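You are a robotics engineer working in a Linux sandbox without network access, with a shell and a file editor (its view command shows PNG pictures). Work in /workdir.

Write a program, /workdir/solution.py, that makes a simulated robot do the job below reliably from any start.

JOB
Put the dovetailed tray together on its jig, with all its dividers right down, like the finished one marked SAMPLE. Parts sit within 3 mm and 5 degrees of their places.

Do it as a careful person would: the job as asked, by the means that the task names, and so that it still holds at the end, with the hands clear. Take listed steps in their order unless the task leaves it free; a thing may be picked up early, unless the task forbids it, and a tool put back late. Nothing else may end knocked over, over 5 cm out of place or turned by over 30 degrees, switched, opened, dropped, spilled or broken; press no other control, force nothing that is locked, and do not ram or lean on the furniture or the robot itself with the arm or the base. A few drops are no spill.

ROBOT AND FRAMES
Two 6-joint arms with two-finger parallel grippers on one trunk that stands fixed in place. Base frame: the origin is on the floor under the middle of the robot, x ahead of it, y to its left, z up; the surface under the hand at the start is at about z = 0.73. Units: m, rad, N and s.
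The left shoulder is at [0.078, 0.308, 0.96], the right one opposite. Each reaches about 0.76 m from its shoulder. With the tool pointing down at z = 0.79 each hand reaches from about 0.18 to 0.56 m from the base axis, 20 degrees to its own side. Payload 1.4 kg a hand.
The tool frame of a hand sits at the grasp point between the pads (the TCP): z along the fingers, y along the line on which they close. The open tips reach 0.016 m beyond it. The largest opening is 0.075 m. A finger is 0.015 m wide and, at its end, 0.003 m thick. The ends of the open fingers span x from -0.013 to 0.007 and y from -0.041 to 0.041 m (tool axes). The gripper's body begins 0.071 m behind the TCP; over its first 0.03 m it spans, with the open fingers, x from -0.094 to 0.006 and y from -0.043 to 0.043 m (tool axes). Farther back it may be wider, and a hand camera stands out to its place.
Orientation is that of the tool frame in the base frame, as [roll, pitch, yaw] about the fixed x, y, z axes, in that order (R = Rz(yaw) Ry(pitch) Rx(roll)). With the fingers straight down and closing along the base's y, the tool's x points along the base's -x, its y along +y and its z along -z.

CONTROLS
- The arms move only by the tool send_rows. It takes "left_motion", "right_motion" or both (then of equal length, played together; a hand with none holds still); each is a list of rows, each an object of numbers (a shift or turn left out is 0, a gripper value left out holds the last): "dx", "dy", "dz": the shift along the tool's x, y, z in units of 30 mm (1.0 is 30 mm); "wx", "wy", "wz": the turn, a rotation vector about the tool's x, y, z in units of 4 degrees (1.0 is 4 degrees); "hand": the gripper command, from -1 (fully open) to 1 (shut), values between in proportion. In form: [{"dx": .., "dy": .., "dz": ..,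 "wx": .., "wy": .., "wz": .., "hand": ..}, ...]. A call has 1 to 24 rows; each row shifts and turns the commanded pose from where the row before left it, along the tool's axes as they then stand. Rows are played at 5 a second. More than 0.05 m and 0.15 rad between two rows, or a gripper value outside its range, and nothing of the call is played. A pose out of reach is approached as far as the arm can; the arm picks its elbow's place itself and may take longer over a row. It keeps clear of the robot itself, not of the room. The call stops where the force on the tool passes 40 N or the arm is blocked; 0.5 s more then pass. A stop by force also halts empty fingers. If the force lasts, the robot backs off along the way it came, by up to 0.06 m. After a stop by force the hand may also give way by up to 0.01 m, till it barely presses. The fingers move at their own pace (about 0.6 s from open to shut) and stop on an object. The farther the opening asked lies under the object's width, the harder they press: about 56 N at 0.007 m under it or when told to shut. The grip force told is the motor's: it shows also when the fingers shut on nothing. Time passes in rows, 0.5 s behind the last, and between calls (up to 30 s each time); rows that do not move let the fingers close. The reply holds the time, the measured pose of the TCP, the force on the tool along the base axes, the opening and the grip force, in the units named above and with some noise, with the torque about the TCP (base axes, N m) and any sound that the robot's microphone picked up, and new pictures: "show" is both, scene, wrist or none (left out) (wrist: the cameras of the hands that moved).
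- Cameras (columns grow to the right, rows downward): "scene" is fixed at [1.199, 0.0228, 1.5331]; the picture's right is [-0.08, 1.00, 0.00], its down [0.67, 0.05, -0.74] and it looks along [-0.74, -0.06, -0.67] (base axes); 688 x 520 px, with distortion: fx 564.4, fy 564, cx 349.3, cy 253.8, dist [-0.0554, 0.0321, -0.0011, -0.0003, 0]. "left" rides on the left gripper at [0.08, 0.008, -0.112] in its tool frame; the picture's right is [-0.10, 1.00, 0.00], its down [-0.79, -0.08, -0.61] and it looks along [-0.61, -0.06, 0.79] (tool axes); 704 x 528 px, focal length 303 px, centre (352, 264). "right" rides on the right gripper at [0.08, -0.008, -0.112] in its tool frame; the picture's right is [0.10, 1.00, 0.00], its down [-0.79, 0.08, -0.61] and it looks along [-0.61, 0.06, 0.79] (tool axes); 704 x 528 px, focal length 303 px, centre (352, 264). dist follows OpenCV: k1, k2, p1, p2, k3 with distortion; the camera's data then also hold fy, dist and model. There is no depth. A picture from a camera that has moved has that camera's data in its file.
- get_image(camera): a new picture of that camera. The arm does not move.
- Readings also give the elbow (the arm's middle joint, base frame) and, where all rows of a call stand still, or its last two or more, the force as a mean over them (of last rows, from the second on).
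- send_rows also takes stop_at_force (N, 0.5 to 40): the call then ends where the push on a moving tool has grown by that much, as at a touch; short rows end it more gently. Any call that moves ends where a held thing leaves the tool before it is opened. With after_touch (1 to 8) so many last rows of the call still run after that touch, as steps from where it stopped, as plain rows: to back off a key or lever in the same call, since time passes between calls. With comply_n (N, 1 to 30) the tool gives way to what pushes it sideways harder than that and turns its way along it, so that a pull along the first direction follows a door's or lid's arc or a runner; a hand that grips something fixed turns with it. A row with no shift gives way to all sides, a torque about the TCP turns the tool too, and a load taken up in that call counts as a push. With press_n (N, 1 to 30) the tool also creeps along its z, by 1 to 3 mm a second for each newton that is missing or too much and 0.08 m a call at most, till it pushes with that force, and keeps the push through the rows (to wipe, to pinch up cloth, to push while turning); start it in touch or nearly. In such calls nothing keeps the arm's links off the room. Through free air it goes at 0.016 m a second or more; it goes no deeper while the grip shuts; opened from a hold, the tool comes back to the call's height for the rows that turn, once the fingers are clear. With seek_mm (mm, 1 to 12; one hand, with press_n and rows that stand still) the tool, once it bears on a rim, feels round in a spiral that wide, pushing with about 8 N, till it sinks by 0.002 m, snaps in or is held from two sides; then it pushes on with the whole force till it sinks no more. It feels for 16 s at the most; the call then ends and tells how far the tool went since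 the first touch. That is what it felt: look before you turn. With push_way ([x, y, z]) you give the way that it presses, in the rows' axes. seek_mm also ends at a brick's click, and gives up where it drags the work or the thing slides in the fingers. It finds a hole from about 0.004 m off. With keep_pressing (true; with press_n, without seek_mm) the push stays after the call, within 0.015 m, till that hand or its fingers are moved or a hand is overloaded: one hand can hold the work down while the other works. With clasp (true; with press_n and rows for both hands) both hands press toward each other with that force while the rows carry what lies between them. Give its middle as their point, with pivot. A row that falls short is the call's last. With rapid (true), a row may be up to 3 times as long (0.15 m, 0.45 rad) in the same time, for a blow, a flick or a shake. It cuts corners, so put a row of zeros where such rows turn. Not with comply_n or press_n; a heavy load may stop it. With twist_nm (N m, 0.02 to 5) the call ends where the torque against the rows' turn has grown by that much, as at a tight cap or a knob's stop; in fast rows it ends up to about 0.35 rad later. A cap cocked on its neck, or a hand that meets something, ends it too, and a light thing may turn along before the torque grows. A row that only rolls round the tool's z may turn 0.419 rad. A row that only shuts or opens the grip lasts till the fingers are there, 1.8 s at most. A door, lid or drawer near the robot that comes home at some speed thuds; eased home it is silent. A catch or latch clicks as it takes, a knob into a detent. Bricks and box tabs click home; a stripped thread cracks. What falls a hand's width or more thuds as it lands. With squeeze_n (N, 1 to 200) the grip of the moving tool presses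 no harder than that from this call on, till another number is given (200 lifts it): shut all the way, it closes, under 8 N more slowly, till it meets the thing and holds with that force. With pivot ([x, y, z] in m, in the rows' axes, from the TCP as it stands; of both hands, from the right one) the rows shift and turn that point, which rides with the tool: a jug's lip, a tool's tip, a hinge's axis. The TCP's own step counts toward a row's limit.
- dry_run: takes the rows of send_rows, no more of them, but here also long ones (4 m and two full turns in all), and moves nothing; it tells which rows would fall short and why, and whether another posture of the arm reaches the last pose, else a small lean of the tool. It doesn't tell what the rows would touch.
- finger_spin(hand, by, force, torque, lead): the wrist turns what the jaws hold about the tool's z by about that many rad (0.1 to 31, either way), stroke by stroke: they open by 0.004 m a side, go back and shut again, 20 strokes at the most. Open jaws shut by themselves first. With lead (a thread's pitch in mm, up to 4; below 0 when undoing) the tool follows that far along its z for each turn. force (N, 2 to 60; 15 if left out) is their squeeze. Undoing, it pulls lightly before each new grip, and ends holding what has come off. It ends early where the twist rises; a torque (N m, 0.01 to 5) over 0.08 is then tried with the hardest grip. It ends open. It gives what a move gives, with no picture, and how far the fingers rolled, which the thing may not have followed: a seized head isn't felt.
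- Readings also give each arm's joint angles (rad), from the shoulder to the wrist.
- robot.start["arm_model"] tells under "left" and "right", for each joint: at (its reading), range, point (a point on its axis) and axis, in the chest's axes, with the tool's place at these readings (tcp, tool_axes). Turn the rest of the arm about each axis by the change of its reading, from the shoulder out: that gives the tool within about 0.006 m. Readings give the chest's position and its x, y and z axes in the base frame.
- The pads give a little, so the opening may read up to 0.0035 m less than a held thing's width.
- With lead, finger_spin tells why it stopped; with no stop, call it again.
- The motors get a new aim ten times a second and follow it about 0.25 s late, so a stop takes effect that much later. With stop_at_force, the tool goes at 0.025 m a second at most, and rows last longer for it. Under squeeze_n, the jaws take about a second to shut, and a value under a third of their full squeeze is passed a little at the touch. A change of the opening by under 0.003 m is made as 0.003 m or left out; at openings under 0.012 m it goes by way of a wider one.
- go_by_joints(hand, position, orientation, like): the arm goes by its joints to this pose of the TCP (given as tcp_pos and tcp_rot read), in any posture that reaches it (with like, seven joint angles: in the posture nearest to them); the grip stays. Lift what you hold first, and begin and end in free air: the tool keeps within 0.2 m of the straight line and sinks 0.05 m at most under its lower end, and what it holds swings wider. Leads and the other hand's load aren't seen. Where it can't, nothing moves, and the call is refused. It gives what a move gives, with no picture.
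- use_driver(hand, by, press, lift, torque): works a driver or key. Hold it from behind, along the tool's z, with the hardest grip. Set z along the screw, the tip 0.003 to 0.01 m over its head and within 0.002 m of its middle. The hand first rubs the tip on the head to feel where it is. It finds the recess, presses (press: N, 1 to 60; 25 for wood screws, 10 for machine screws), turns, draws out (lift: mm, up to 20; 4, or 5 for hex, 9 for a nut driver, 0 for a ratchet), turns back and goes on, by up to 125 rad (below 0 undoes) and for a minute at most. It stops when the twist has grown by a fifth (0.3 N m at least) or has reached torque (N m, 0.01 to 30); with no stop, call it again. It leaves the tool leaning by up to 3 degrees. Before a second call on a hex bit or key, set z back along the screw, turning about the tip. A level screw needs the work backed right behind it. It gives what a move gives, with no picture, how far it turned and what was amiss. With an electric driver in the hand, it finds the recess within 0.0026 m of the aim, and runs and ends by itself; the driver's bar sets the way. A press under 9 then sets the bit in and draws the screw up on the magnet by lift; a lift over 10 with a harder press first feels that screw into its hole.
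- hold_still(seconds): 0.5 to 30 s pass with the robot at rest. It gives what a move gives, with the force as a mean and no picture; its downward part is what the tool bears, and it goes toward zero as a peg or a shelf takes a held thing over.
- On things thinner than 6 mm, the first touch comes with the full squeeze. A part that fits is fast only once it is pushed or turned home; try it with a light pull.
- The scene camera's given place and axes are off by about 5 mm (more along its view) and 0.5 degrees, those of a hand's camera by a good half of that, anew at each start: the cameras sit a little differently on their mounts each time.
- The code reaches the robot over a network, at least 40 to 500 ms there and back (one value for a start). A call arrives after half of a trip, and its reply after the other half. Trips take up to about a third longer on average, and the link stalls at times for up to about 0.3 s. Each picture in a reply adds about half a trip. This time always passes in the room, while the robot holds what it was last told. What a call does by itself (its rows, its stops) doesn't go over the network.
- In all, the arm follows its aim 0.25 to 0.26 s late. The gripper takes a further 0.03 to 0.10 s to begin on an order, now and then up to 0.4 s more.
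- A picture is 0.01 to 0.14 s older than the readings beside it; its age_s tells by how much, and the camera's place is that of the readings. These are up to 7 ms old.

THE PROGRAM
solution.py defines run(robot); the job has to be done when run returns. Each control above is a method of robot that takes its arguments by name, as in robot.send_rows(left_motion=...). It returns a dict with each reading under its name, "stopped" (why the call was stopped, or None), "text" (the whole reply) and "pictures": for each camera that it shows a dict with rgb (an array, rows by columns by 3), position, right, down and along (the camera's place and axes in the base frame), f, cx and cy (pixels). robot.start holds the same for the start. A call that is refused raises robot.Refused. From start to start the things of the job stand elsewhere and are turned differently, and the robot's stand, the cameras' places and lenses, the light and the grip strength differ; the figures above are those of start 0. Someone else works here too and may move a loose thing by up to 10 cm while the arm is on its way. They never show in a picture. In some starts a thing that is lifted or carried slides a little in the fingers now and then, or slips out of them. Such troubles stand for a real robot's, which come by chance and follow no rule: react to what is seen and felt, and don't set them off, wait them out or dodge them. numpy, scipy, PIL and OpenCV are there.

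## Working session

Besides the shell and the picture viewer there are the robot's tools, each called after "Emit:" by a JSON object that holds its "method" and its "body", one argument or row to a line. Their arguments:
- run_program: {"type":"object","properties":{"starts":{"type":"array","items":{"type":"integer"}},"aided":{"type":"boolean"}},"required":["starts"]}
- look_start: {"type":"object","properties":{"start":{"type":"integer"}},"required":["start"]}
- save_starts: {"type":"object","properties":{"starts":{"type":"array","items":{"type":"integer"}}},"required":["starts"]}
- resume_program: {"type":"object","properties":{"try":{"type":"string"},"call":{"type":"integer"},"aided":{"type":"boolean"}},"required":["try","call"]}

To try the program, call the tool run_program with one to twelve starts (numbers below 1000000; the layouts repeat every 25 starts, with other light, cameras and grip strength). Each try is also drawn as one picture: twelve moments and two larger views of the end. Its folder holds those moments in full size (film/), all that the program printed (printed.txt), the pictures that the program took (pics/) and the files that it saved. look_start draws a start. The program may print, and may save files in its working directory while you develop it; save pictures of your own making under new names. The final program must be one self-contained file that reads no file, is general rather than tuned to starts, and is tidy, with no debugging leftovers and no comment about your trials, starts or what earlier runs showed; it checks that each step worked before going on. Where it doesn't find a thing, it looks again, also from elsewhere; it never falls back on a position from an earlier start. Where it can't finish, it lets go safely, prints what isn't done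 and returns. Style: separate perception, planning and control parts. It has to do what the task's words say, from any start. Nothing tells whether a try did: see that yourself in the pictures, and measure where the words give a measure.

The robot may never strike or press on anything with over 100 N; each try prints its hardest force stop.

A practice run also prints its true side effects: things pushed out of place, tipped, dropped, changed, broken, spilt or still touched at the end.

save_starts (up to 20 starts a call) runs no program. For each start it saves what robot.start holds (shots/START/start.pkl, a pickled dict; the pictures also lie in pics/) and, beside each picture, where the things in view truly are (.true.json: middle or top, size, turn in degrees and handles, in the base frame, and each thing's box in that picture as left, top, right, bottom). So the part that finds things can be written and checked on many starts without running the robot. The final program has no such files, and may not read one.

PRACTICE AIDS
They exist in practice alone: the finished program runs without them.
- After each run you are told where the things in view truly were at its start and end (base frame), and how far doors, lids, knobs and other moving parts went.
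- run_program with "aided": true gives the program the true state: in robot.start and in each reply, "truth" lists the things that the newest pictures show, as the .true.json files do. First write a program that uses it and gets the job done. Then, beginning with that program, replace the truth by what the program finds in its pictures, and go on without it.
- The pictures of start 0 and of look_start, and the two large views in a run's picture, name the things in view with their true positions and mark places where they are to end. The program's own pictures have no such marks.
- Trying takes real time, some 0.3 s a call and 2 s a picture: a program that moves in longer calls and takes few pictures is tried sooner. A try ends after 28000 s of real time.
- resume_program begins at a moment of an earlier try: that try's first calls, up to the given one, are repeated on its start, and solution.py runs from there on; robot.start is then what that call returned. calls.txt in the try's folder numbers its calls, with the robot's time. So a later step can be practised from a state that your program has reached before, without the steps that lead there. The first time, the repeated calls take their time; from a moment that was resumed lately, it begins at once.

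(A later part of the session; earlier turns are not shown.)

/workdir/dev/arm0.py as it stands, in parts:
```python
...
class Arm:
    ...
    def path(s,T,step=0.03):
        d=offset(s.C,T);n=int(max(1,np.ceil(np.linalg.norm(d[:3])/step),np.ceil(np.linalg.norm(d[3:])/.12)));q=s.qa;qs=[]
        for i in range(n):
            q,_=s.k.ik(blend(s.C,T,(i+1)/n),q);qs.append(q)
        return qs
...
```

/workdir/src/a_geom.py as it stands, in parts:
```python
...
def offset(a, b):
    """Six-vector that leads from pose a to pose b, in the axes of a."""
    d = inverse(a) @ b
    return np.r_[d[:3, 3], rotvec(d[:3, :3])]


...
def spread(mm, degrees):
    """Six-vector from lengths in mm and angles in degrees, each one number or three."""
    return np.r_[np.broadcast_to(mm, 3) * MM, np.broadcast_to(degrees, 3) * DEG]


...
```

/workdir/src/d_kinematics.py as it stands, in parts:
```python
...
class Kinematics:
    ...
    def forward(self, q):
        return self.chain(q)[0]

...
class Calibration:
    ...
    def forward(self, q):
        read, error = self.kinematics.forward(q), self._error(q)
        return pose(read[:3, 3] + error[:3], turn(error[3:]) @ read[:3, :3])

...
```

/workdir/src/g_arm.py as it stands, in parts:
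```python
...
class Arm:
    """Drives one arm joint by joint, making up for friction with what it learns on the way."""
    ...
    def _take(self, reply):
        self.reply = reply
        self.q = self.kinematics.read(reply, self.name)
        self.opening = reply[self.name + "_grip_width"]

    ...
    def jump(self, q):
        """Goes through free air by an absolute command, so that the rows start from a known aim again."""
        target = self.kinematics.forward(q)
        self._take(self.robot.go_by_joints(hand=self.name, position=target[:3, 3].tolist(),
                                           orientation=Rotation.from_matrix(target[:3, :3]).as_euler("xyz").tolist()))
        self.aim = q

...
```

```bash
cd /workdir && cat dev/f1.py dev/f4.py dev/t2.py dev/mont.py dev/zoom.py; ls runs/008_start3 runs/007_start3; head -c 1500 runs/008_start3/calls.txt
```

```text
from show import *
import pickle
from d_kinematics import *
np.set_printoptions(suppress=True,linewidth=170,precision=2)
def plot(series,out,W=420,H=300,cols=3):
    ims=[]
    for title,sets in series:
        im=np.full((H,W,3),255,np.uint8);X=np.concatenate([s[0] for s in sets]);Y=np.concatenate([s[1] for s in sets])
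        x0,x1,y0,y1=X.min(),X.max(),Y.min(),Y.max();fx=lambda x:int(15+(x-x0)/(x1-x0+1e-12)*(W-30));fy=lambda y:int(H-15-(y-y0)/(y1-y0+1e-12)*(H-40))
        cv2.line(im,(0,fy(0)),(W,fy(0)),(200,200,200));cv2.line(im,(fx(0),0),(fx(0),H),(200,200,200));cv2.rectangle(im,(0,0),(W-1,H-1),(0,0,0))
        for s,c in zip(sets,[(220,0,0),(0,0,220),(0,160,0),(200,120,0),(150,0,150),(0,150,150)]):
            for x,y in zip(s[0],s[1]): cv2.circle(im,(fx(x),fy(y)),2,c,-1)
        cv2.putText(im,f'{title} x[{x0:.3g},{x1:.3g}] y[{y0:.3g},{y1:.3g}]',(4,14),0,0.42,(0,0,0),1,cv2.LINE_AA);ims.append(im)
    mont(ims,out,cols)
if __name__=='__main__':
    s=pickle.load(open('shots/3/start.pkl','rb'));L=pickle.load(open('runs/007_start3/log.pkl','rb'))
    D={}
    for h in HANDS:
        k=Kinematics(s,h);E=[];T=[]
        for x in L:
            if x[0]=='play' and x[1]==h:
                r=x[4];W=np.r_[r.get(h+'_mean force',r[h+'_wrist_force']),r[h+'_torque']]
                E.append(x[2]-x[3]);T.append(-k.jacobian(x[3]).T@W)
        D[h]=np.array(E),np.array(T)
        print(h,[np.polyfit(D[h][0][:,j],D[h][1][:,j],1) for j in range(6)])
    plot([(f'J{j+1}',[(D[h][0][:,j]*1000,D[h][1][:,j]) for h in HANDS]) for j in range(6)],'pics/a.png')
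    print([x for x in L if x[0]=='play'][30][4]['text'])
from f1 import *
s,L=pickle.load(open('runs/008_start3/log.pkl','rb'));h='right';k=Kinematics(s,h)
def tau(q,F,M):
    tool,P,A=k.chain(q)
    return np.array([-(A[j]@M+(A[j]@np.cross(P[3]-P[j],F) if j<3 else 0)) for j in range(6)])
if __name__=='__main__':
  print(L[0][3]['text'][-700:])
  for i,(tag,aim,q,r) in enumerate(L[:64]):
    F=np.array(r[h+'_wrist_force']);M=np.array(r[h+'_torque']);Fm=np.array(r.get(h+'_mean force',F*0))
    print(tag,dev.vec(aim-L[0][1],[1000]*6),dev.vec(q-L[0][1],[1000]*6),dev.vec(Fm,[1]*3),dev.vec(F-Fm,[1]*3),dev.vec(tau(q,Fm,M),[100]*6).replace('.0',''))
from show import *
import time,pickle,json,glob
from f_plan import *
def gdesc(kind,g):
    T=g.tool@shift(x=-3*MM);f=T[0,0]<0
    return f"{'A' if f else 'B'} u={T[0,3]*1000*(1 if f else -1):.0f} tilt={np.degrees(np.arcsin(T[0,2]))*(1 if f else -1):.0f} d={(kind.height-T[2,3])*1000:.0f}"
for n in [int(a) for a in sys.argv[1:]]:
    s=pickle.load(open(f'shots/{n}/start.pkl','rb'));w=World(s)
    ok=w.find_jig(s['pictures']['scene'],w.scene_camera,spread(5,.5));print('START',n,ok,(w.jig.local[:3,3]*1000).round(),round(heading(w.jig.local)/DEG,1))
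    P=Planner(w,{h:Calibration(Kinematics(s,h)) for h in HANDS})
    for seat in SEATS:
        t=time.time();r=P.route(seat,[p for p in w.parts if p.kind is seat.kind and not p.seat])
        if not r: print(seat.name,'NO ROUTE');part=[p for p in w.parts if p.kind is seat.kind and not p.seat][0]
        else:
            part,legs=r
            print(f'{seat.name:18s} y={part.local[1,3]*1000:.0f}',' | '.join(f"{l.hand} {gdesc(seat.kind,l.grasp)} yaw={heading(l.stop.pose)/DEG:.0f} lean={l.stop.lean/DEG:.0f} sh={l.stop.short*1000:.0f} c={l.cost:.1f}" for l in legs),f'{time.time()-t:.1f}s')
        part.leave(w.bottom,IN_SEAT,seat.spot);part.seat=seat
import sys
from PIL import Image, ImageDraw
def mont(files,out,cols=3,scale=1.0):
    ims=[Image.open(f).convert('RGB') if isinstance(f,str) else Image.fromarray(f) for f in files]
    W=int(max(i.width for i in ims)*scale);H=int(max(i.height for i in ims)*scale)
    rows=(len(ims)+cols-1)//cols
    M=Image.new('RGB',(W*cols,H*rows))
    for k,(i,f) in enumerate(zip(ims,files)):
        i=i.resize((int(i.width*scale),int(i.height*scale)),Image.LANCZOS)
        if isinstance(f,str): ImageDraw.Draw(i).text((3,3),f.split('/')[-1],fill=(255,0,0))
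        M.paste(i,((k%cols)*W,(k//cols)*H))
    M.save(out)
if __name__=='__main__':
    mont(sys.argv[4:],sys.argv[1],int(sys.argv[2]),float(sys.argv[3]))
import sys
from PIL import Image
import numpy as np
def zoom(f,box,s,g=0.7,rot=0):
    im=(Image.open(f) if isinstance(f,str) else Image.fromarray(f)).convert('RGB').crop(box)
    im=im.resize((int(im.width*s),int(im.height*s)),Image.BICUBIC)
    if rot: im=im.rotate(rot,expand=True)
    return (255*(np.array(im)/255.)**g).astype('uint8')
runs/007_start3:
calls.txt
dbg
dev.txt
film
film.png
log.pkl
pics
printed.txt
solution.py

runs/008_start3:
calls.txt
film
film.png
log.pkl
pics
printed.txt
solution.py
1 1.5 s go_by_joints
2 2.5 s send_rows
3 3.7 s send_rows
4 4.8 s send_rows
5 5.9 s send_rows
6 7.1 s send_rows
7 8.3 s send_rows
8 9.4 s send_rows
9 10.3 s send_rows
10 11.2 s send_rows
11 12.2 s send_rows
12 13.2 s send_rows
13 14.2 s send_rows
14 15.1 s send_rows
15 16.0 s send_rows
16 17.4 s send_rows
17 18.7 s send_rows
18 20.0 s send_rows
19 21.4 s send_rows
20 22.7 s send_rows
21 24.0 s send_rows
22 25.3 s send_rows
23 26.7 s send_rows
24 28.0 s send_rows
25 29.3 s send_rows
26 30.6 s send_rows
27 31.9 s send_rows
28 33.3 s send_rows
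29 34.6 s send_rows
30 35.9 s send_rows
31 37.2 s send_rows
32 38.5 s send_rows
33 39.9 s send_rows
34 41.2 s send_rows
35 42.5 s send_rows
36 43.8 s send_rows
37 45.1 s send_rows
38 46.5 s send_rows
39 47.8 s send_rows
40 49.1 s send_rows
41 50.5 s send_rows
42 51.8 s send_rows
43 53.1 s send_rows
44 54.4 s send_rows
45 55.7 s send_rows
46 57.1 s send_rows
47 58.4 s send_rows
48 59.7 s send_rows
49 61.0 s send_rows
50 62.3 s send_rows
51 63.6 s send_rows
52 64.9 s send_rows
53 66.3 s send_rows
54 67.6 s send_rows
55 68.9 s send_rows
56 70.2 s send_rows
57 71.5 s send_rows
58 72.8 s send_rows
59 74.2 s send_rows
60 75.5 s send_rows
61 76.8 s send_rows
62 78.1 s send_rows
63 79.4 s send_rows
64 80.7 s send_rows
65 82.1 s send_rows
66 83.4 s send_rows
67 84.7 s send_rows
68 86.0 s send_rows
69 87.3 s send_rows
70 88.6 s send_rows
71 89.9 s send_rows
72 91.2 s send_rows
73 92.6 s send_rows
74 93.9 s send_rows
75 95.2 s send_rows
76 96.5 s send
```

```bash
cd /workdir && python dev/mont.py pics/a.png 2 0.55 runs/007_start3/dbg/010.jpg runs/007_start3/dbg/019.jpg runs/007_start3/dbg/024.jpg runs/007_start3/dbg/029.jpg; ls runs/007_start3/film; tail -5 runs/007_start3/printed.txt
```

```text
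00_0s.png
01_14s.png
02_25s.png
03_41s.png
04_63s.png
05_80s.png
06_92s.png
07_112s.png
08_133s.png
09_156s.png
10_176s.png
11_198s.png
    self.place(arm, part, lambda: leg.stop._replace(pose=self.world.seat_pose(seat) @ flip), seat.kind.sink, 1)
    ~~~~~~~~~~^^^^^^^^^^^^^^^^^^^^^^^^^^^^^^^^^^^^^^^^^^^^^^^^^^^^^^^^^^^^^^^^^^^^^^^^^^^^^^^^^^^^^^^^^^^^^^^^^
  File "solution.py", line 1355, in place
    raise Failed("it doesn't go in")
<run_path>.Failed: it doesn't go in
```

View /workdir/pics/a.png

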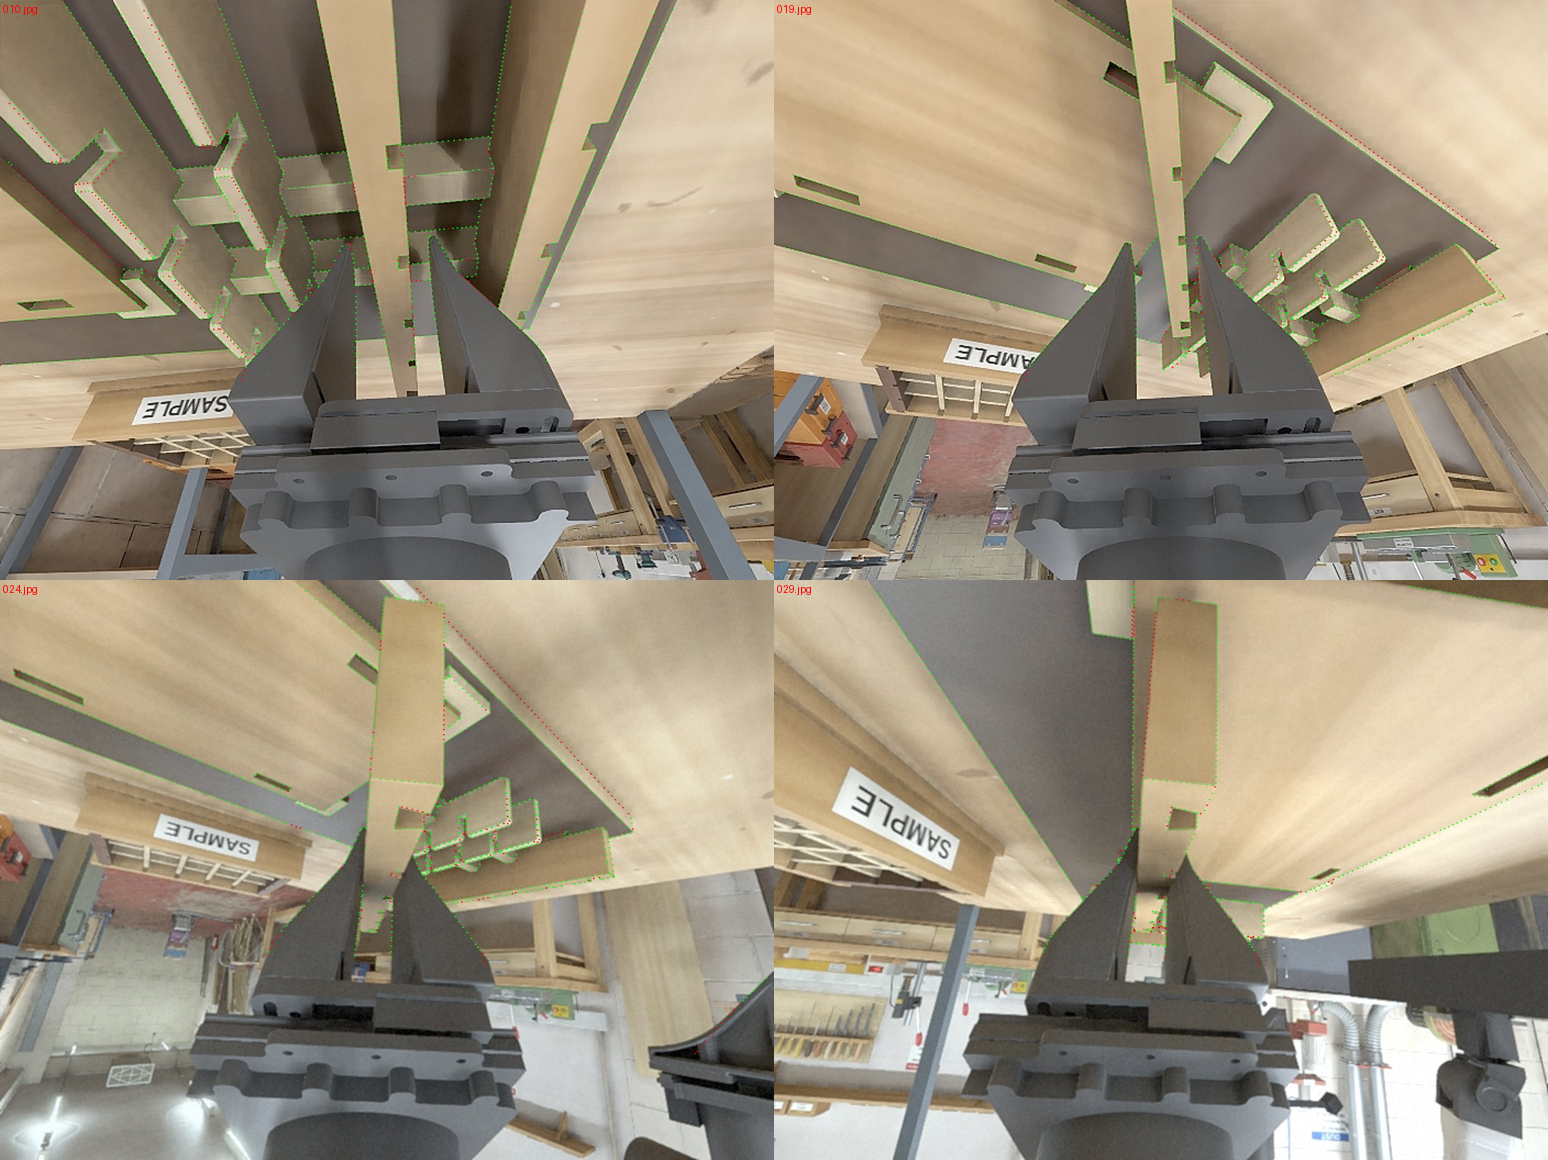

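View /workdir/runs/007_start3/film.png

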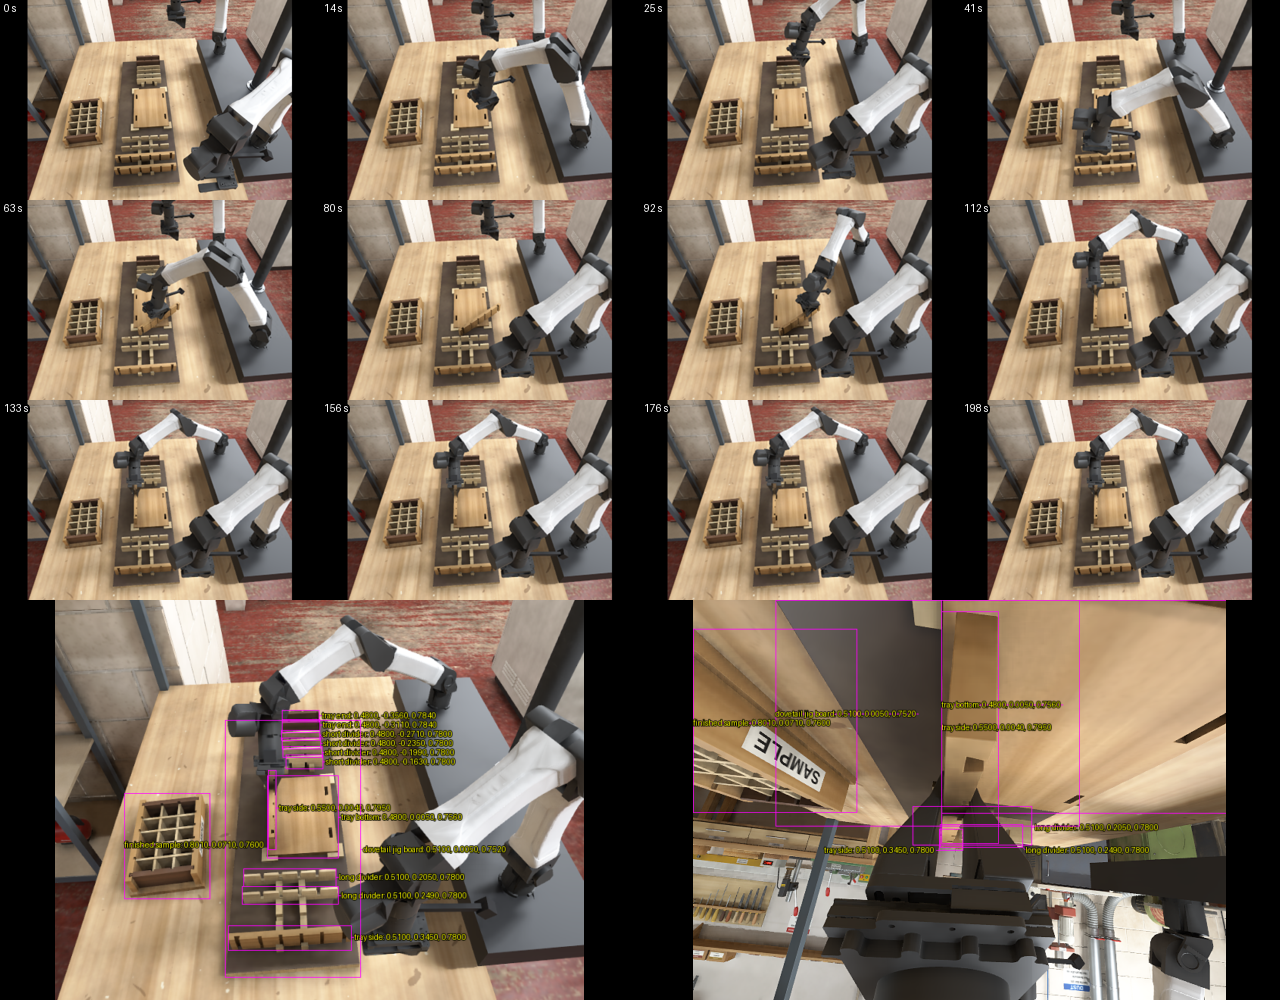

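```bash
cd /workdir && cd dev && cd .. && python dev/f4.py | cut -c1-200 | head -80
```

```text
left_torque: [-0.02, 0.0, -0.01]
left_grip_width: 0.075
left_finger_force: 0.0
left_joint angles: [-0.552, 0.108, 0.0, 1.78, 1.257, 1.581, -0.539]
left_elbow: [0.1011, 0.3251, 1.2219]
right_tcp_pos: [0.5514, -0.0315, 0.9116]
right_tcp_rot: [-3.009, 0.652, -1.492]
right_wrist_force: [-7.1, -3.1, -2.7]
right_mean force: [-7.47, -2.77, -2.83]
right_torque: [0.04, -0.07, 0.0]
right_grip_width: 0.075
right_finger_force: 0.1
right_joint angles: [0.401, 0.967, 0.0, 0.733, 1.059, 1.012, -1.091]
right_elbow: [0.278, -0.2071, 1.1101]
right joints allow a turn about the tool's z of: [0.349, -0.873]
chest position: [0.0001, 0.0001, 0.9599]
chest axes: [[1.0, 0.0, 0.0], [0.0, 1.0, 0.0], [0.0, 0.0, 1.0]]
same [0.0 0.0 0.0 0.0 0.0 0.0] [-0.1 0.0 -0.2 -0.2 0.0 0.0] [-7.5 -2.8 -2.8] [0.4 -0.3 0.1] [-18.1 17.2 -40.6 8 0.9 3.9]
same [0.0 0.0 0.0 0.0 0.0 0.0] [-0.1 0.0 -0.2 -0.2 0.0 0.0] [-6.5 -2.3 -2.4] [-0.7 0.3 -0.7] [-21.4 22.2 -28.8 11.8 -2.3 8]
same [0.0 0.0 0.0 0.0 0.0 0.0] [-0.1 0.0 -0.2 -0.2 0.0 0.0] [-6.7 -2.2 -2.3] [-0.1 0.4 -0.2] [-30.2 26.3 -28.3 10.6 1.5 4.2]
same [0.0 0.0 0.0 0.0 0.0 0.0] [-0.1 0.0 -0.2 -0.2 0.0 0.0] [-7.0 -2.4 -2.5] [-0.2 -0.4 -0.1] [-22.9 24.5 -32.3 9.5 -1.4 3.7]
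j0 [1.0 0.0 0.0 0.0 0.0 0.0] [1.2 0.4 -1.6 0.3 -0.7 0.5] [-2.3 -0.8 -1.2] [0.7 -0.3 -0.1] [-8.9 -7 -17.1 6.6 2.8 3.4]
j0 [2.0 0.0 0.0 0.0 0.0 0.0] [1.0 1.4 -3.6 1.6 -0.8 0.3] [5.7 1.8 1.4] [0.3 0.3 -0.1] [29.5 -40.4 17.8 -1.2 -2.6 0.3]
j0 [1.0 0.0 0.0 0.0 0.0 0.0] [1.0 1.4 -3.6 1.6 -0.8 0.3] [7.2 2.1 2.2] [-0.4 -0.4 0.3] [39.7 -33.2 30.5 -3.2 0.6 -1]
j0 [0.0 0.0 0.0 0.0 0.0 0.0] [-0.4 1.7 -1.8 0.6 -0.6 0.6] [2.0 0.7 0.4] [-1.1 -0.4 -0.2] [7.3 -17.7 5.1 0.5 -0.5 2.3]
j0 [-1.0 0.0 0.0 0.0 0.0 0.0] [-1.5 0.2 1.8 -0.3 -0.8 -1.2] [-7.8 -2.2 -2.5] [-0.3 -0.4 -0.3] [-47.3 35.7 -31.4 8.8 2.2 3]
j0 [-2.0 0.0 0.0 0.0 0.0 0.0] [-2.1 0.1 1.8 -0.3 -0.1 -0.7] [-7.8 -2.6 -3.0] [-0.5 1.1 0.3] [-29.6 11.7 -46.3 6.3 -0.8 2.7]
j0 [-1.0 0.0 0.0 0.0 0.0 0.0] [-1.4 0.5 0.4 0.3 -0.8 -1.0] [-3.1 -1.1 -1.3] [-0.1 0.3 -0.1] [-9.6 -3.1 -22.8 1.3 0.1 -0.3]
j0 [0.0 0.0 0.0 0.0 0.0 0.0] [-0.4 2.4 -1.7 1.9 -0.7 0.1] [7.0 2.2 2.0] [0.4 0.7 0.7] [31.3 -40.9 26 -3.2 1.3 0.6]
j1 [0.0 5.6 0.0 0.0 0.0 0.0] [-1.8 2.0 30.0 -7.2 -0.9 0.3] [0.2 -0.1 -0.8] [-7.9 -3.1 -2.1] [5.3 -38.3 -19.6 -0 -0 -0]
j1 [0.0 11.2 0.0 0.0 0.0 0.0] [-1.1 3.1 27.9 -7.1 -0.8 0.8] [2.4 1.1 0.3] [2.2 0.7 0.6] [-6 -40.6 -9 -12.5 -0.8 -5.4]
j1 [0.0 5.6 0.0 0.0 0.0 0.0] [0.0 2.0 25.7 -8.3 -0.7 0.1] [-6.5 -2.0 -2.7] [0.1 -0.6 0.5] [-34.3 -10.8 -53.7 -0.4 -0.9 0.1]
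j1 [0.0 0.0 0.0 0.0 0.0 0.0] [-0.1 2.8 22.8 -7.0 -0.6 0.3] [1.4 0.5 -0.7] [-1.5 0.2 -0.5] [3.8 -60.4 -23.5 -3 -2.2 -1.8]
j1 [0.0 -5.6 0.0 0.0 0.0 0.0] [-0.3 1.9 1.9 -3.0 -0.6 0.5] [1.4 0.5 -0.8] [7.0 2.2 2.3] [7.5 -66.8 -27.9 -3.9 -2.2 -3.2]
j1 [0.0 -11.2 0.0 0.0 0.0 0.0] [0.6 1.1 3.3 -3.3 -0.6 -0.0] [1.6 0.7 -1.1] [-0.4 1.4 -0.7] [-3.2 -77.5 -28.5 2.8 -1.1 1.8]
j1 [0.0 -5.6 0.0 0.0 0.0 0.0] [0.1 1.2 3.3 -3.3 -0.8 -0.2] [3.1 0.8 -0.1] [0.2 -0.1 -0.2] [20.8 -62.3 -12.7 -1.7 -0.6 1.1]
j1 [0.0 0.0 0.0 0.0 0.0 0.0] [-0.0 1.2 4.8 -4.9 -0.6 0.6] [-4.1 -1.7 -2.0] [0.1 0.7 0.1] [-2.6 -8.7 -31.6 7.2 -1.2 3.3]
j2 [0.0 0.0 3.6 0.0 0.0 0.0] [-0.2 1.7 3.4 -3.7 -0.6 0.4] [3.5 1.0 0.8] [2.4 0.4 0.4] [21.7 -31.6 5.9 -3.3 3 -1]
j2 [0.0 0.0 7.2 0.0 0.0 0.0] [-0.7 3.3 21.0 -5.4 -0.9 -0.0] [4.1 1.5 0.4] [-3.5 -0.6 -1.7] [5.9 -62.6 -5.6 -5.8 1 1.1]
j2 [0.0 0.0 3.6 0.0 0.0 0.0] [0.7 0.5 11.1 -5.5 -0.1 0.2] [-8.0 -3.2 -3.1] [0.5 0.5 0.1] [-11.6 15.6 -46.1 10.4 -0.7 6.6]
j2 [0.0 0.0 0.0 0.0 0.0 0.0] [-0.2 0.8 -6.9 1.7 -0.2 -0.0] [-4.7 -1.7 -1.4] [5.6 2.1 2.1] [-14.5 27.3 -16.5 3.7 -1.4 2.4]
j2 [0.0 0.0 -3.6 0.0 0.0 0.0] [-0.8 0.9 -5.7 1.8 -1.0 -0.2] [4.0 1.3 1.2] [-0.6 0.2 -0.7] [17.6 -21.4 15.3 -2.4 2.7 -0.4]
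j2 [0.0 0.0 -7.2 0.0 0.0 0.0] [0.1 -0.6 -2.2 0.2 -0.9 0.1] [-6.1 -2.2 -1.9] [-2.1 -0.3 -0.1] [-18.6 36.2 -20.1 9.3 2.1 6]
j2 [0.0 0.0 -3.6 0.0 0.0 0.0] [-0.6 1.2 -6.0 1.3 -1.0 0.0] [0.5 0.5 0.1] [3.6 1.2 1.1] [-6.3 -9.5 -1.4 -1.1 0.5 -5.3]
j2 [0.0 0.0 0.0 0.0 0.0 0.0] [-0.3 1.9 -7.4 1.7 -1.0 0.2] [5.9 2.0 1.8] [0.7 0.8 0.3] [25.5 -31.4 21.5 -6.2 -2 -3.5]
j3 [0.0 0.0 0.0 2.4 0.0 0.0] [-0.3 1.9 -7.4 1.7 -1.0 0.2] [6.3 1.9 2.0] [0.3 0.4 -0.1] [32.5 -27.3 26.2 -5.5 -4.9 -1.2]
j3 [0.0 0.0 0.0 4.8 0.0 0.0] [-0.6 0.4 -13.9 5.8 -0.6 0.1] [-2.4 -1.0 -0.5] [2.2 1.4 1.1] [-6.2 25.9 -2.3 2 -1.6 4.4]
j3 [0.0 0.0 0.0 2.4 0.0 0.0] [-0.7 -1.4 -15.6 9.1 -0.6 0.1] [-11.9 -4.2 -3.0] [0.0 -0.2 -0.3] [-39.9 98.5 -25.8 8.7 -2.8 4.6]
j3 [0.0 0.0 0.0 0.0 0.0 0.0] [-0.7 -1.4 -15.6 9.1 -0.6 0.1] [-12.2 -4.2 -3.3] [-0.3 0.2 0.7] [-47 91.8 -29.3 12.4 -3.5 8.7]
j3 [0.0 0.0 0.0 -2.4 0.0 0.0] [-1.2 0.1 -19.0 10.9 -0.6 -0.1] [-0.2 0.1 1.0] [-0.7 -0.9 -1.0] [-9.8 50.2 24.7 -2 -3.9 1.2]
j3 [0.0 0.0 0.0 -4.8 0.0 0.0] [-0.3 -0.3 8.6 -5.6 -0.8 0.0] [2.8 0.7 0.6] [-11.5 -3.4 -3.5] [18.8 -17.9 13.1 6.3 0.3 5.1]
j3 [0.0 0.0 0.0 -2.4 0.0 0.0] [-0.5 1.5 1.5 -3.5 -0.9 0.0] [4.2 1.3 0.7] [0.5 0.9 0.2] [22.4 -52.5 -0.7 -5 1.7 -1.4]
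j3 [0.0 0.0 0.0 0.0 0.0 0.0] [-0.8 2.3 0.5 -2.7 -0.4 -0.2] [8.0 2.7 2.1] [0.2 -0.0 0.1] [33.3 -51.6 28.5 -1.6 -4.2 -1.2]
j4 [0.0 0.0 0.0 0.0 2.0 0.0] [-0.8 2.3 0.5 -2.7 -0.4 -0.2] [8.8 2.8 2.3] [-1.3 -0.1 -0.0] [40.6 -55.9 30.4 -2.8 1.5 -1]
j4 [0.0 0.0 0.0 0.0 4.0 0.0] [-1.5 1.3 3.2 -3.4 -0.7 -1.1] [1.6 0.7 0.1] [-0.1 -0.5 0.7] [-1.7 -23.8 -0 1.7 1.3 0.4]
j4 [0.0 0.0 0.0 0.0 2.0 0.0] [-0.8 1.3 3.8 -4.7 -0.6 0.4] [-1.2 -0.3 -0.7] [0.8 -0.1 0.5] [-11.6 -6.9 -9.8 4.1 0.5 4.7]
j4 [0.0 0.0 0.0 0.0 0.0 0.0] [-0.6 0.8 4.5 -4.7 -0.5 0.4] [-3.7 -1.0 -1.5] [-0.2 -1.1 -0.3] [-24.1 -2.8 -25.8 2.8 -1.8 0.3]
j4 [0.0 0.0 0.0 0.0 -2.0 0.0] [-0.6 0.8 4.5 -4.7 -0.5 0.4] [-4.0 -1.4 -2.0] [-0.2 0.4 1.2] [-18 -16.2 -34.9 4.6 6.4 3]
j4 [0.0 0.0 0.0 0.0 -4.0 0.0] [-0.6 0.8 4.5 -4.7 -0.5 0.4] [-3.9 -1.5 -1.8] [1.5 -0.2 0.6] [-5 -8.3 -32.6 0.8 1.3 -1]
j4 [0.0 0.0 0.0 0.0 -2.0 0.0] [-0.6 0.8 4.5 -4.7 -0.5 0.4] [-3.7 -1.4 -1.7] [-0.5 -0.0 -0.2] [-7.8 -5.3 -27.9 3.5 0.2 0.9]
j4 [0.0 0.0 0.0 0.0 0.0 0.0] [-0.4 1.3 3.2 -3.5 -0.8 -0.5] [-0.6 0.0 -0.6] [1.2 -0.6 0.4] [-10.9 -17.6 -12.2 1.7 1.3 0.4]
j5 [0.0 0.0 0.0 0.0 0.0 1.8] [-0.4 1.3 3.2 -3.5 -0.8 -0.5] [0.6 0.3 -0.4] [-0.9 -0.4 0.2] [-5.8 -32 -12.3 0.1 -1 3.1]
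j5 [0.0 0.0 0.0 0.0 0.0 3.6] [-0.4 1.3 3.2 -3.5 -0.8 -0.5] [-0.1 0.2 -0.1] [1.2 -0.4 -0.7] [-8.5 -6.1 -3.7 -1.3 -1.6 -2.9]
j5 [0.0 0.0 0.0 0.0 0.0 1.8] [-0.4 1.3 3.2 -3.5 -0.8 -0.5] [0.3 0.1 -0.2] [-1.8 -0.0 -1.1] [0.1 -7.7 1.1 6.7 0 2.6]
j5 [0.0 0.0 0.0 0.0 0.0 0.0] [-0.4 1.3 3.2 -3.5 -0.8 -0.5] [0.3 0.1 0.1] [0.5 0.3 0.1] [2.6 -0.1 1.7 -0.8 -1.7 0.2]
j5 [0.0 0.0 0.0 0.0 0.0 -1.8] [-0.9 0.4 5.2 -4.9 -0.5 0.3] [-2.7 -0.7 -1.4] [-2.3 0.2 -0.8] [-20.4 -6.3 -18.3 8.7 -1.7 7]
j5 [0.0 0.0 0.0 0.0 0.0 -3.6] [-0.6 1.2 3.8 -4.5 -0.6 0.5] [-3.2 -0.9 -1.3] [0.4 -0.8 -0.0] [-25.7 0.3 -21.1 2.5 4.5 3.4]
j5 [0.0 0.0 0.0 0.0 0.0 -1.8] [0.7 0.1 5.3 -4.6 -0.5 0.1] [-5.0 -1.8 -1.6] [-2.3 -0.6 -1.3] [-16.8 28.5 -15.6 11.2 1.4 7.3]
j5 [0.0 0.0 0.0 0.0 0.0 0.0] [-0.1 -0.3 4.6 -5.5 -0.7 0.4] [-9.4 -3.0 -3.1] [-0.8 -0.1 -0.5] [-48.9 35.6 -44.4 7.6 0.8 5.6]
rand [0.5 -5.2 -6.6 -4.6 2.5 3.0] [1.2 -1.4 -16.1 -1.8 -0.7 0.2] [-8.8 -3.6 -2.9] [0.5 -0.9 0.7] [-12.6 42.7 -36.8 5.9 6.9 3.4]
back [0.0 0.0 0.0 0.0 0.0 0.0] [0.7 0.4 -13.8 -0.2 -0.5 0.4] [2.5 1.1 1.8] [0.5 0.2 -0.4] [-1.4 33.4 37.3 2.2 -0.3 0.4]
rand [0.4 5.1 0.6 4.2 2.5 -3.6] [0.5 3.3 12.3 0.2 0.3 0.5] [7.4 2.4 2.5] [-0.5 -0.4 -0.9] [36.7 -32.1 30.3 -12.6 -0.1 -9.4]
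rand [1.4 -10.4 3.3 -3.1 2.9 0.3] [0.1 2.6 10.5 -1.8 -0.3 0.5] [10.3 3.2 1.5] [0.7 0.4 -0.2] [54.2 -123.6 4 -7.4 1.8 -7.2]
rand [-0.8 -1.7 -6.8 -3.6 1.4 1.1] [-0.5 0.9 15.6 -4.8 -1.0 0.1] [-4.9 -1.6 -2.9] [-0.9 -0.7 -0.3] [-18.8 -45.2 -59.2 1.2 2.2 -1]
back [0.0 0.0 0.0 0.0 0.0 0.0] [-0.7 2.4 12.4 -2.8 -0.9 -0.0] [2.9 1.1 0.5] [1.1 -0.2 -0.9] [10.4 -38.6 -2 -5.8 -2.6 -6.8]
rand [0.5 -2.6 7.2 4.6 1.5 1.1] [-0.7 1.6 10.6 1.9 -0.8 0.1] [-1.1 -0.7 -1.2] [-1.6 -1.0 -0.7] [9.9 -25.5 -20 6.3 -0.1 4.3]
rand [0.8 -2.5 -5.3 2.1 0.2 -1.4] [0.7 1.9 9.3 2.3 -0.4 0.1] [4.0 1.6 0.7] [-1.0 -1.4 -1.1] [6.5 -51.4 -1 -6.4 2.9 -3.5]
rand [-0.1 8.7 6.3 -1.4 0.6 -1.3] [-0.2 2.0 11.7 -0.3 -0.6 0.5] [-2.1 -0.5 -0.1] [-1.2 -0.6 -1.1] [-19 30.9 1.7 -0.8 -1.7 0.1]
back [0.0 0.0 0.0 0.0 0.0 0.0] [-0.3 -0.2 -12.3 3.4 -0.3 0.6] [-5.5 -2.1 -1.4] [5.5 2.0 1.5] [-10.5 40.3 -17.5 -0.8 -1.3 1]
```

```bash
cd /workdir && cat > solution.py <<'EOF'
import sys; sys.path.insert(0,'/workdir/src')
from g_arm import *
import pickle
def run(robot):
    out=[]
    a=Arm(robot,'right');k=a.kinematics
    def rec(tag):
        out.append((tag,a.aim.copy(),a.q.copy(),{x:y for x,y in a.reply.items() if x!='pictures'}))
    def rows(aims,**kw):
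        R=[];last=k.forward(a.aim)
        for q in aims:
            t=k.forward(q);s=offset(last,t)/spread(30,4);last=t
            R.append(dict(zip(("dx","dy","dz","wx","wy","wz"),s.tolist())))
        a.aim=aims[-1];a._take(robot.send_rows(right_motion=R,**kw))
    def still():
        a._take(robot.hold_still(seconds=0.5));rec('  hold')
    E=np.eye(6)
    q0=np.array([0.4,0.95,0.745,1.042,1.009,-1.096]);a.jump(q0);rec('jump')
    seq=(1,2,1,0,-1,-2,-1,0,1,2,1,0)
    for s in seq:
        try: a.jump(q0+E[0]*s*.001);rec('goj')
        except robot.Refused as e: print('refused',e)
    still()
    for s in seq: rows([q0+E[0]*s*.001]);rec('row1');still()
    for s in seq: rows([q0+E[5]*s*.02]);rec('twist')
    for s in seq: rows([q0+E[0]*s*.001],rapid=True);rec('rapid')
    for s in seq: rows([q0+E[0]*s*.001],stop_at_force=30);rec('saf')
    for s in seq: rows(list(np.linspace(a.aim,q0+E[0]*s*.001,6)[1:]));rec('row5')
    for s in seq: rows([q0+E[0]*s*.02]);rec('bigJ1')
    for s in seq:
        a.jump(q0+E[0]*s*.02);rec('gojbig')
    pickle.dump((robot.start,out),open('log.pkl','wb'))
EOF
```

```text
(no output)
```

Emit:
{"method": "run_program", "body": {
  "starts": [3]
}}

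```text
start 3: the program ran to its end; ended at 117 s after 110 calls; force stops 0; side effects: none; picture: runs/009_start3/film.png
truly, at the start (base frame, m): tray side middle [0.51, 0.345, 0.78], turned 0.0 degrees; tray side middle [0.51, 0.295, 0.78], turned 0.0 degrees; tray end middle [0.48, -0.311, 0.784], turned -90.0 degrees; tray end middle [0.48, -0.356, 0.784], turned -90.0 degrees; long divider middle [0.51, 0.249, 0.78], turned 0.0 degrees; long divider middle [0.51, 0.205, 0.78], turned 0.0 degrees; short divider middle [0.48, -0.163, 0.78], turned 0.0 degrees; short divider middle [0.48, -0.199, 0.78], turned 0.0 degrees; short divider middle [0.48, -0.235, 0.78], turned 0.0 degrees; short divider middle [0.48, -0.271, 0.78], turned 0.0 degrees
truly, at the end (base frame, m): tray side middle [0.51, 0.345, 0.78], turned 0.0 degrees; tray side middle [0.51, 0.295, 0.78], turned 0.0 degrees; tray end middle [0.48, -0.311, 0.784], turned -90.0 degrees; tray end middle [0.48, -0.356, 0.784], turned -90.0 degrees; long divider middle [0.51, 0.249, 0.78], turned 0.0 degrees; long divider middle [0.51, 0.205, 0.78], turned 0.0 degrees; short divider middle [0.48, -0.163, 0.78], turned 0.0 degrees; short divider middle [0.48, -0.199, 0.78], turned 0.0 degrees; short divider middle [0.48, -0.235, 0.78], turned 0.0 degrees; short divider middle [0.48, -0.271, 0.78], turned 0.0 degrees; tray bottom middle [0.48, 0.005, 0.756], turned -90.0 degrees; dovetail jig board middle [0.51, 0.005, 0.752], turned -90.0 degrees; finished sample middle [0.801, 0.071, 0.76], turned -86.0 degrees
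```

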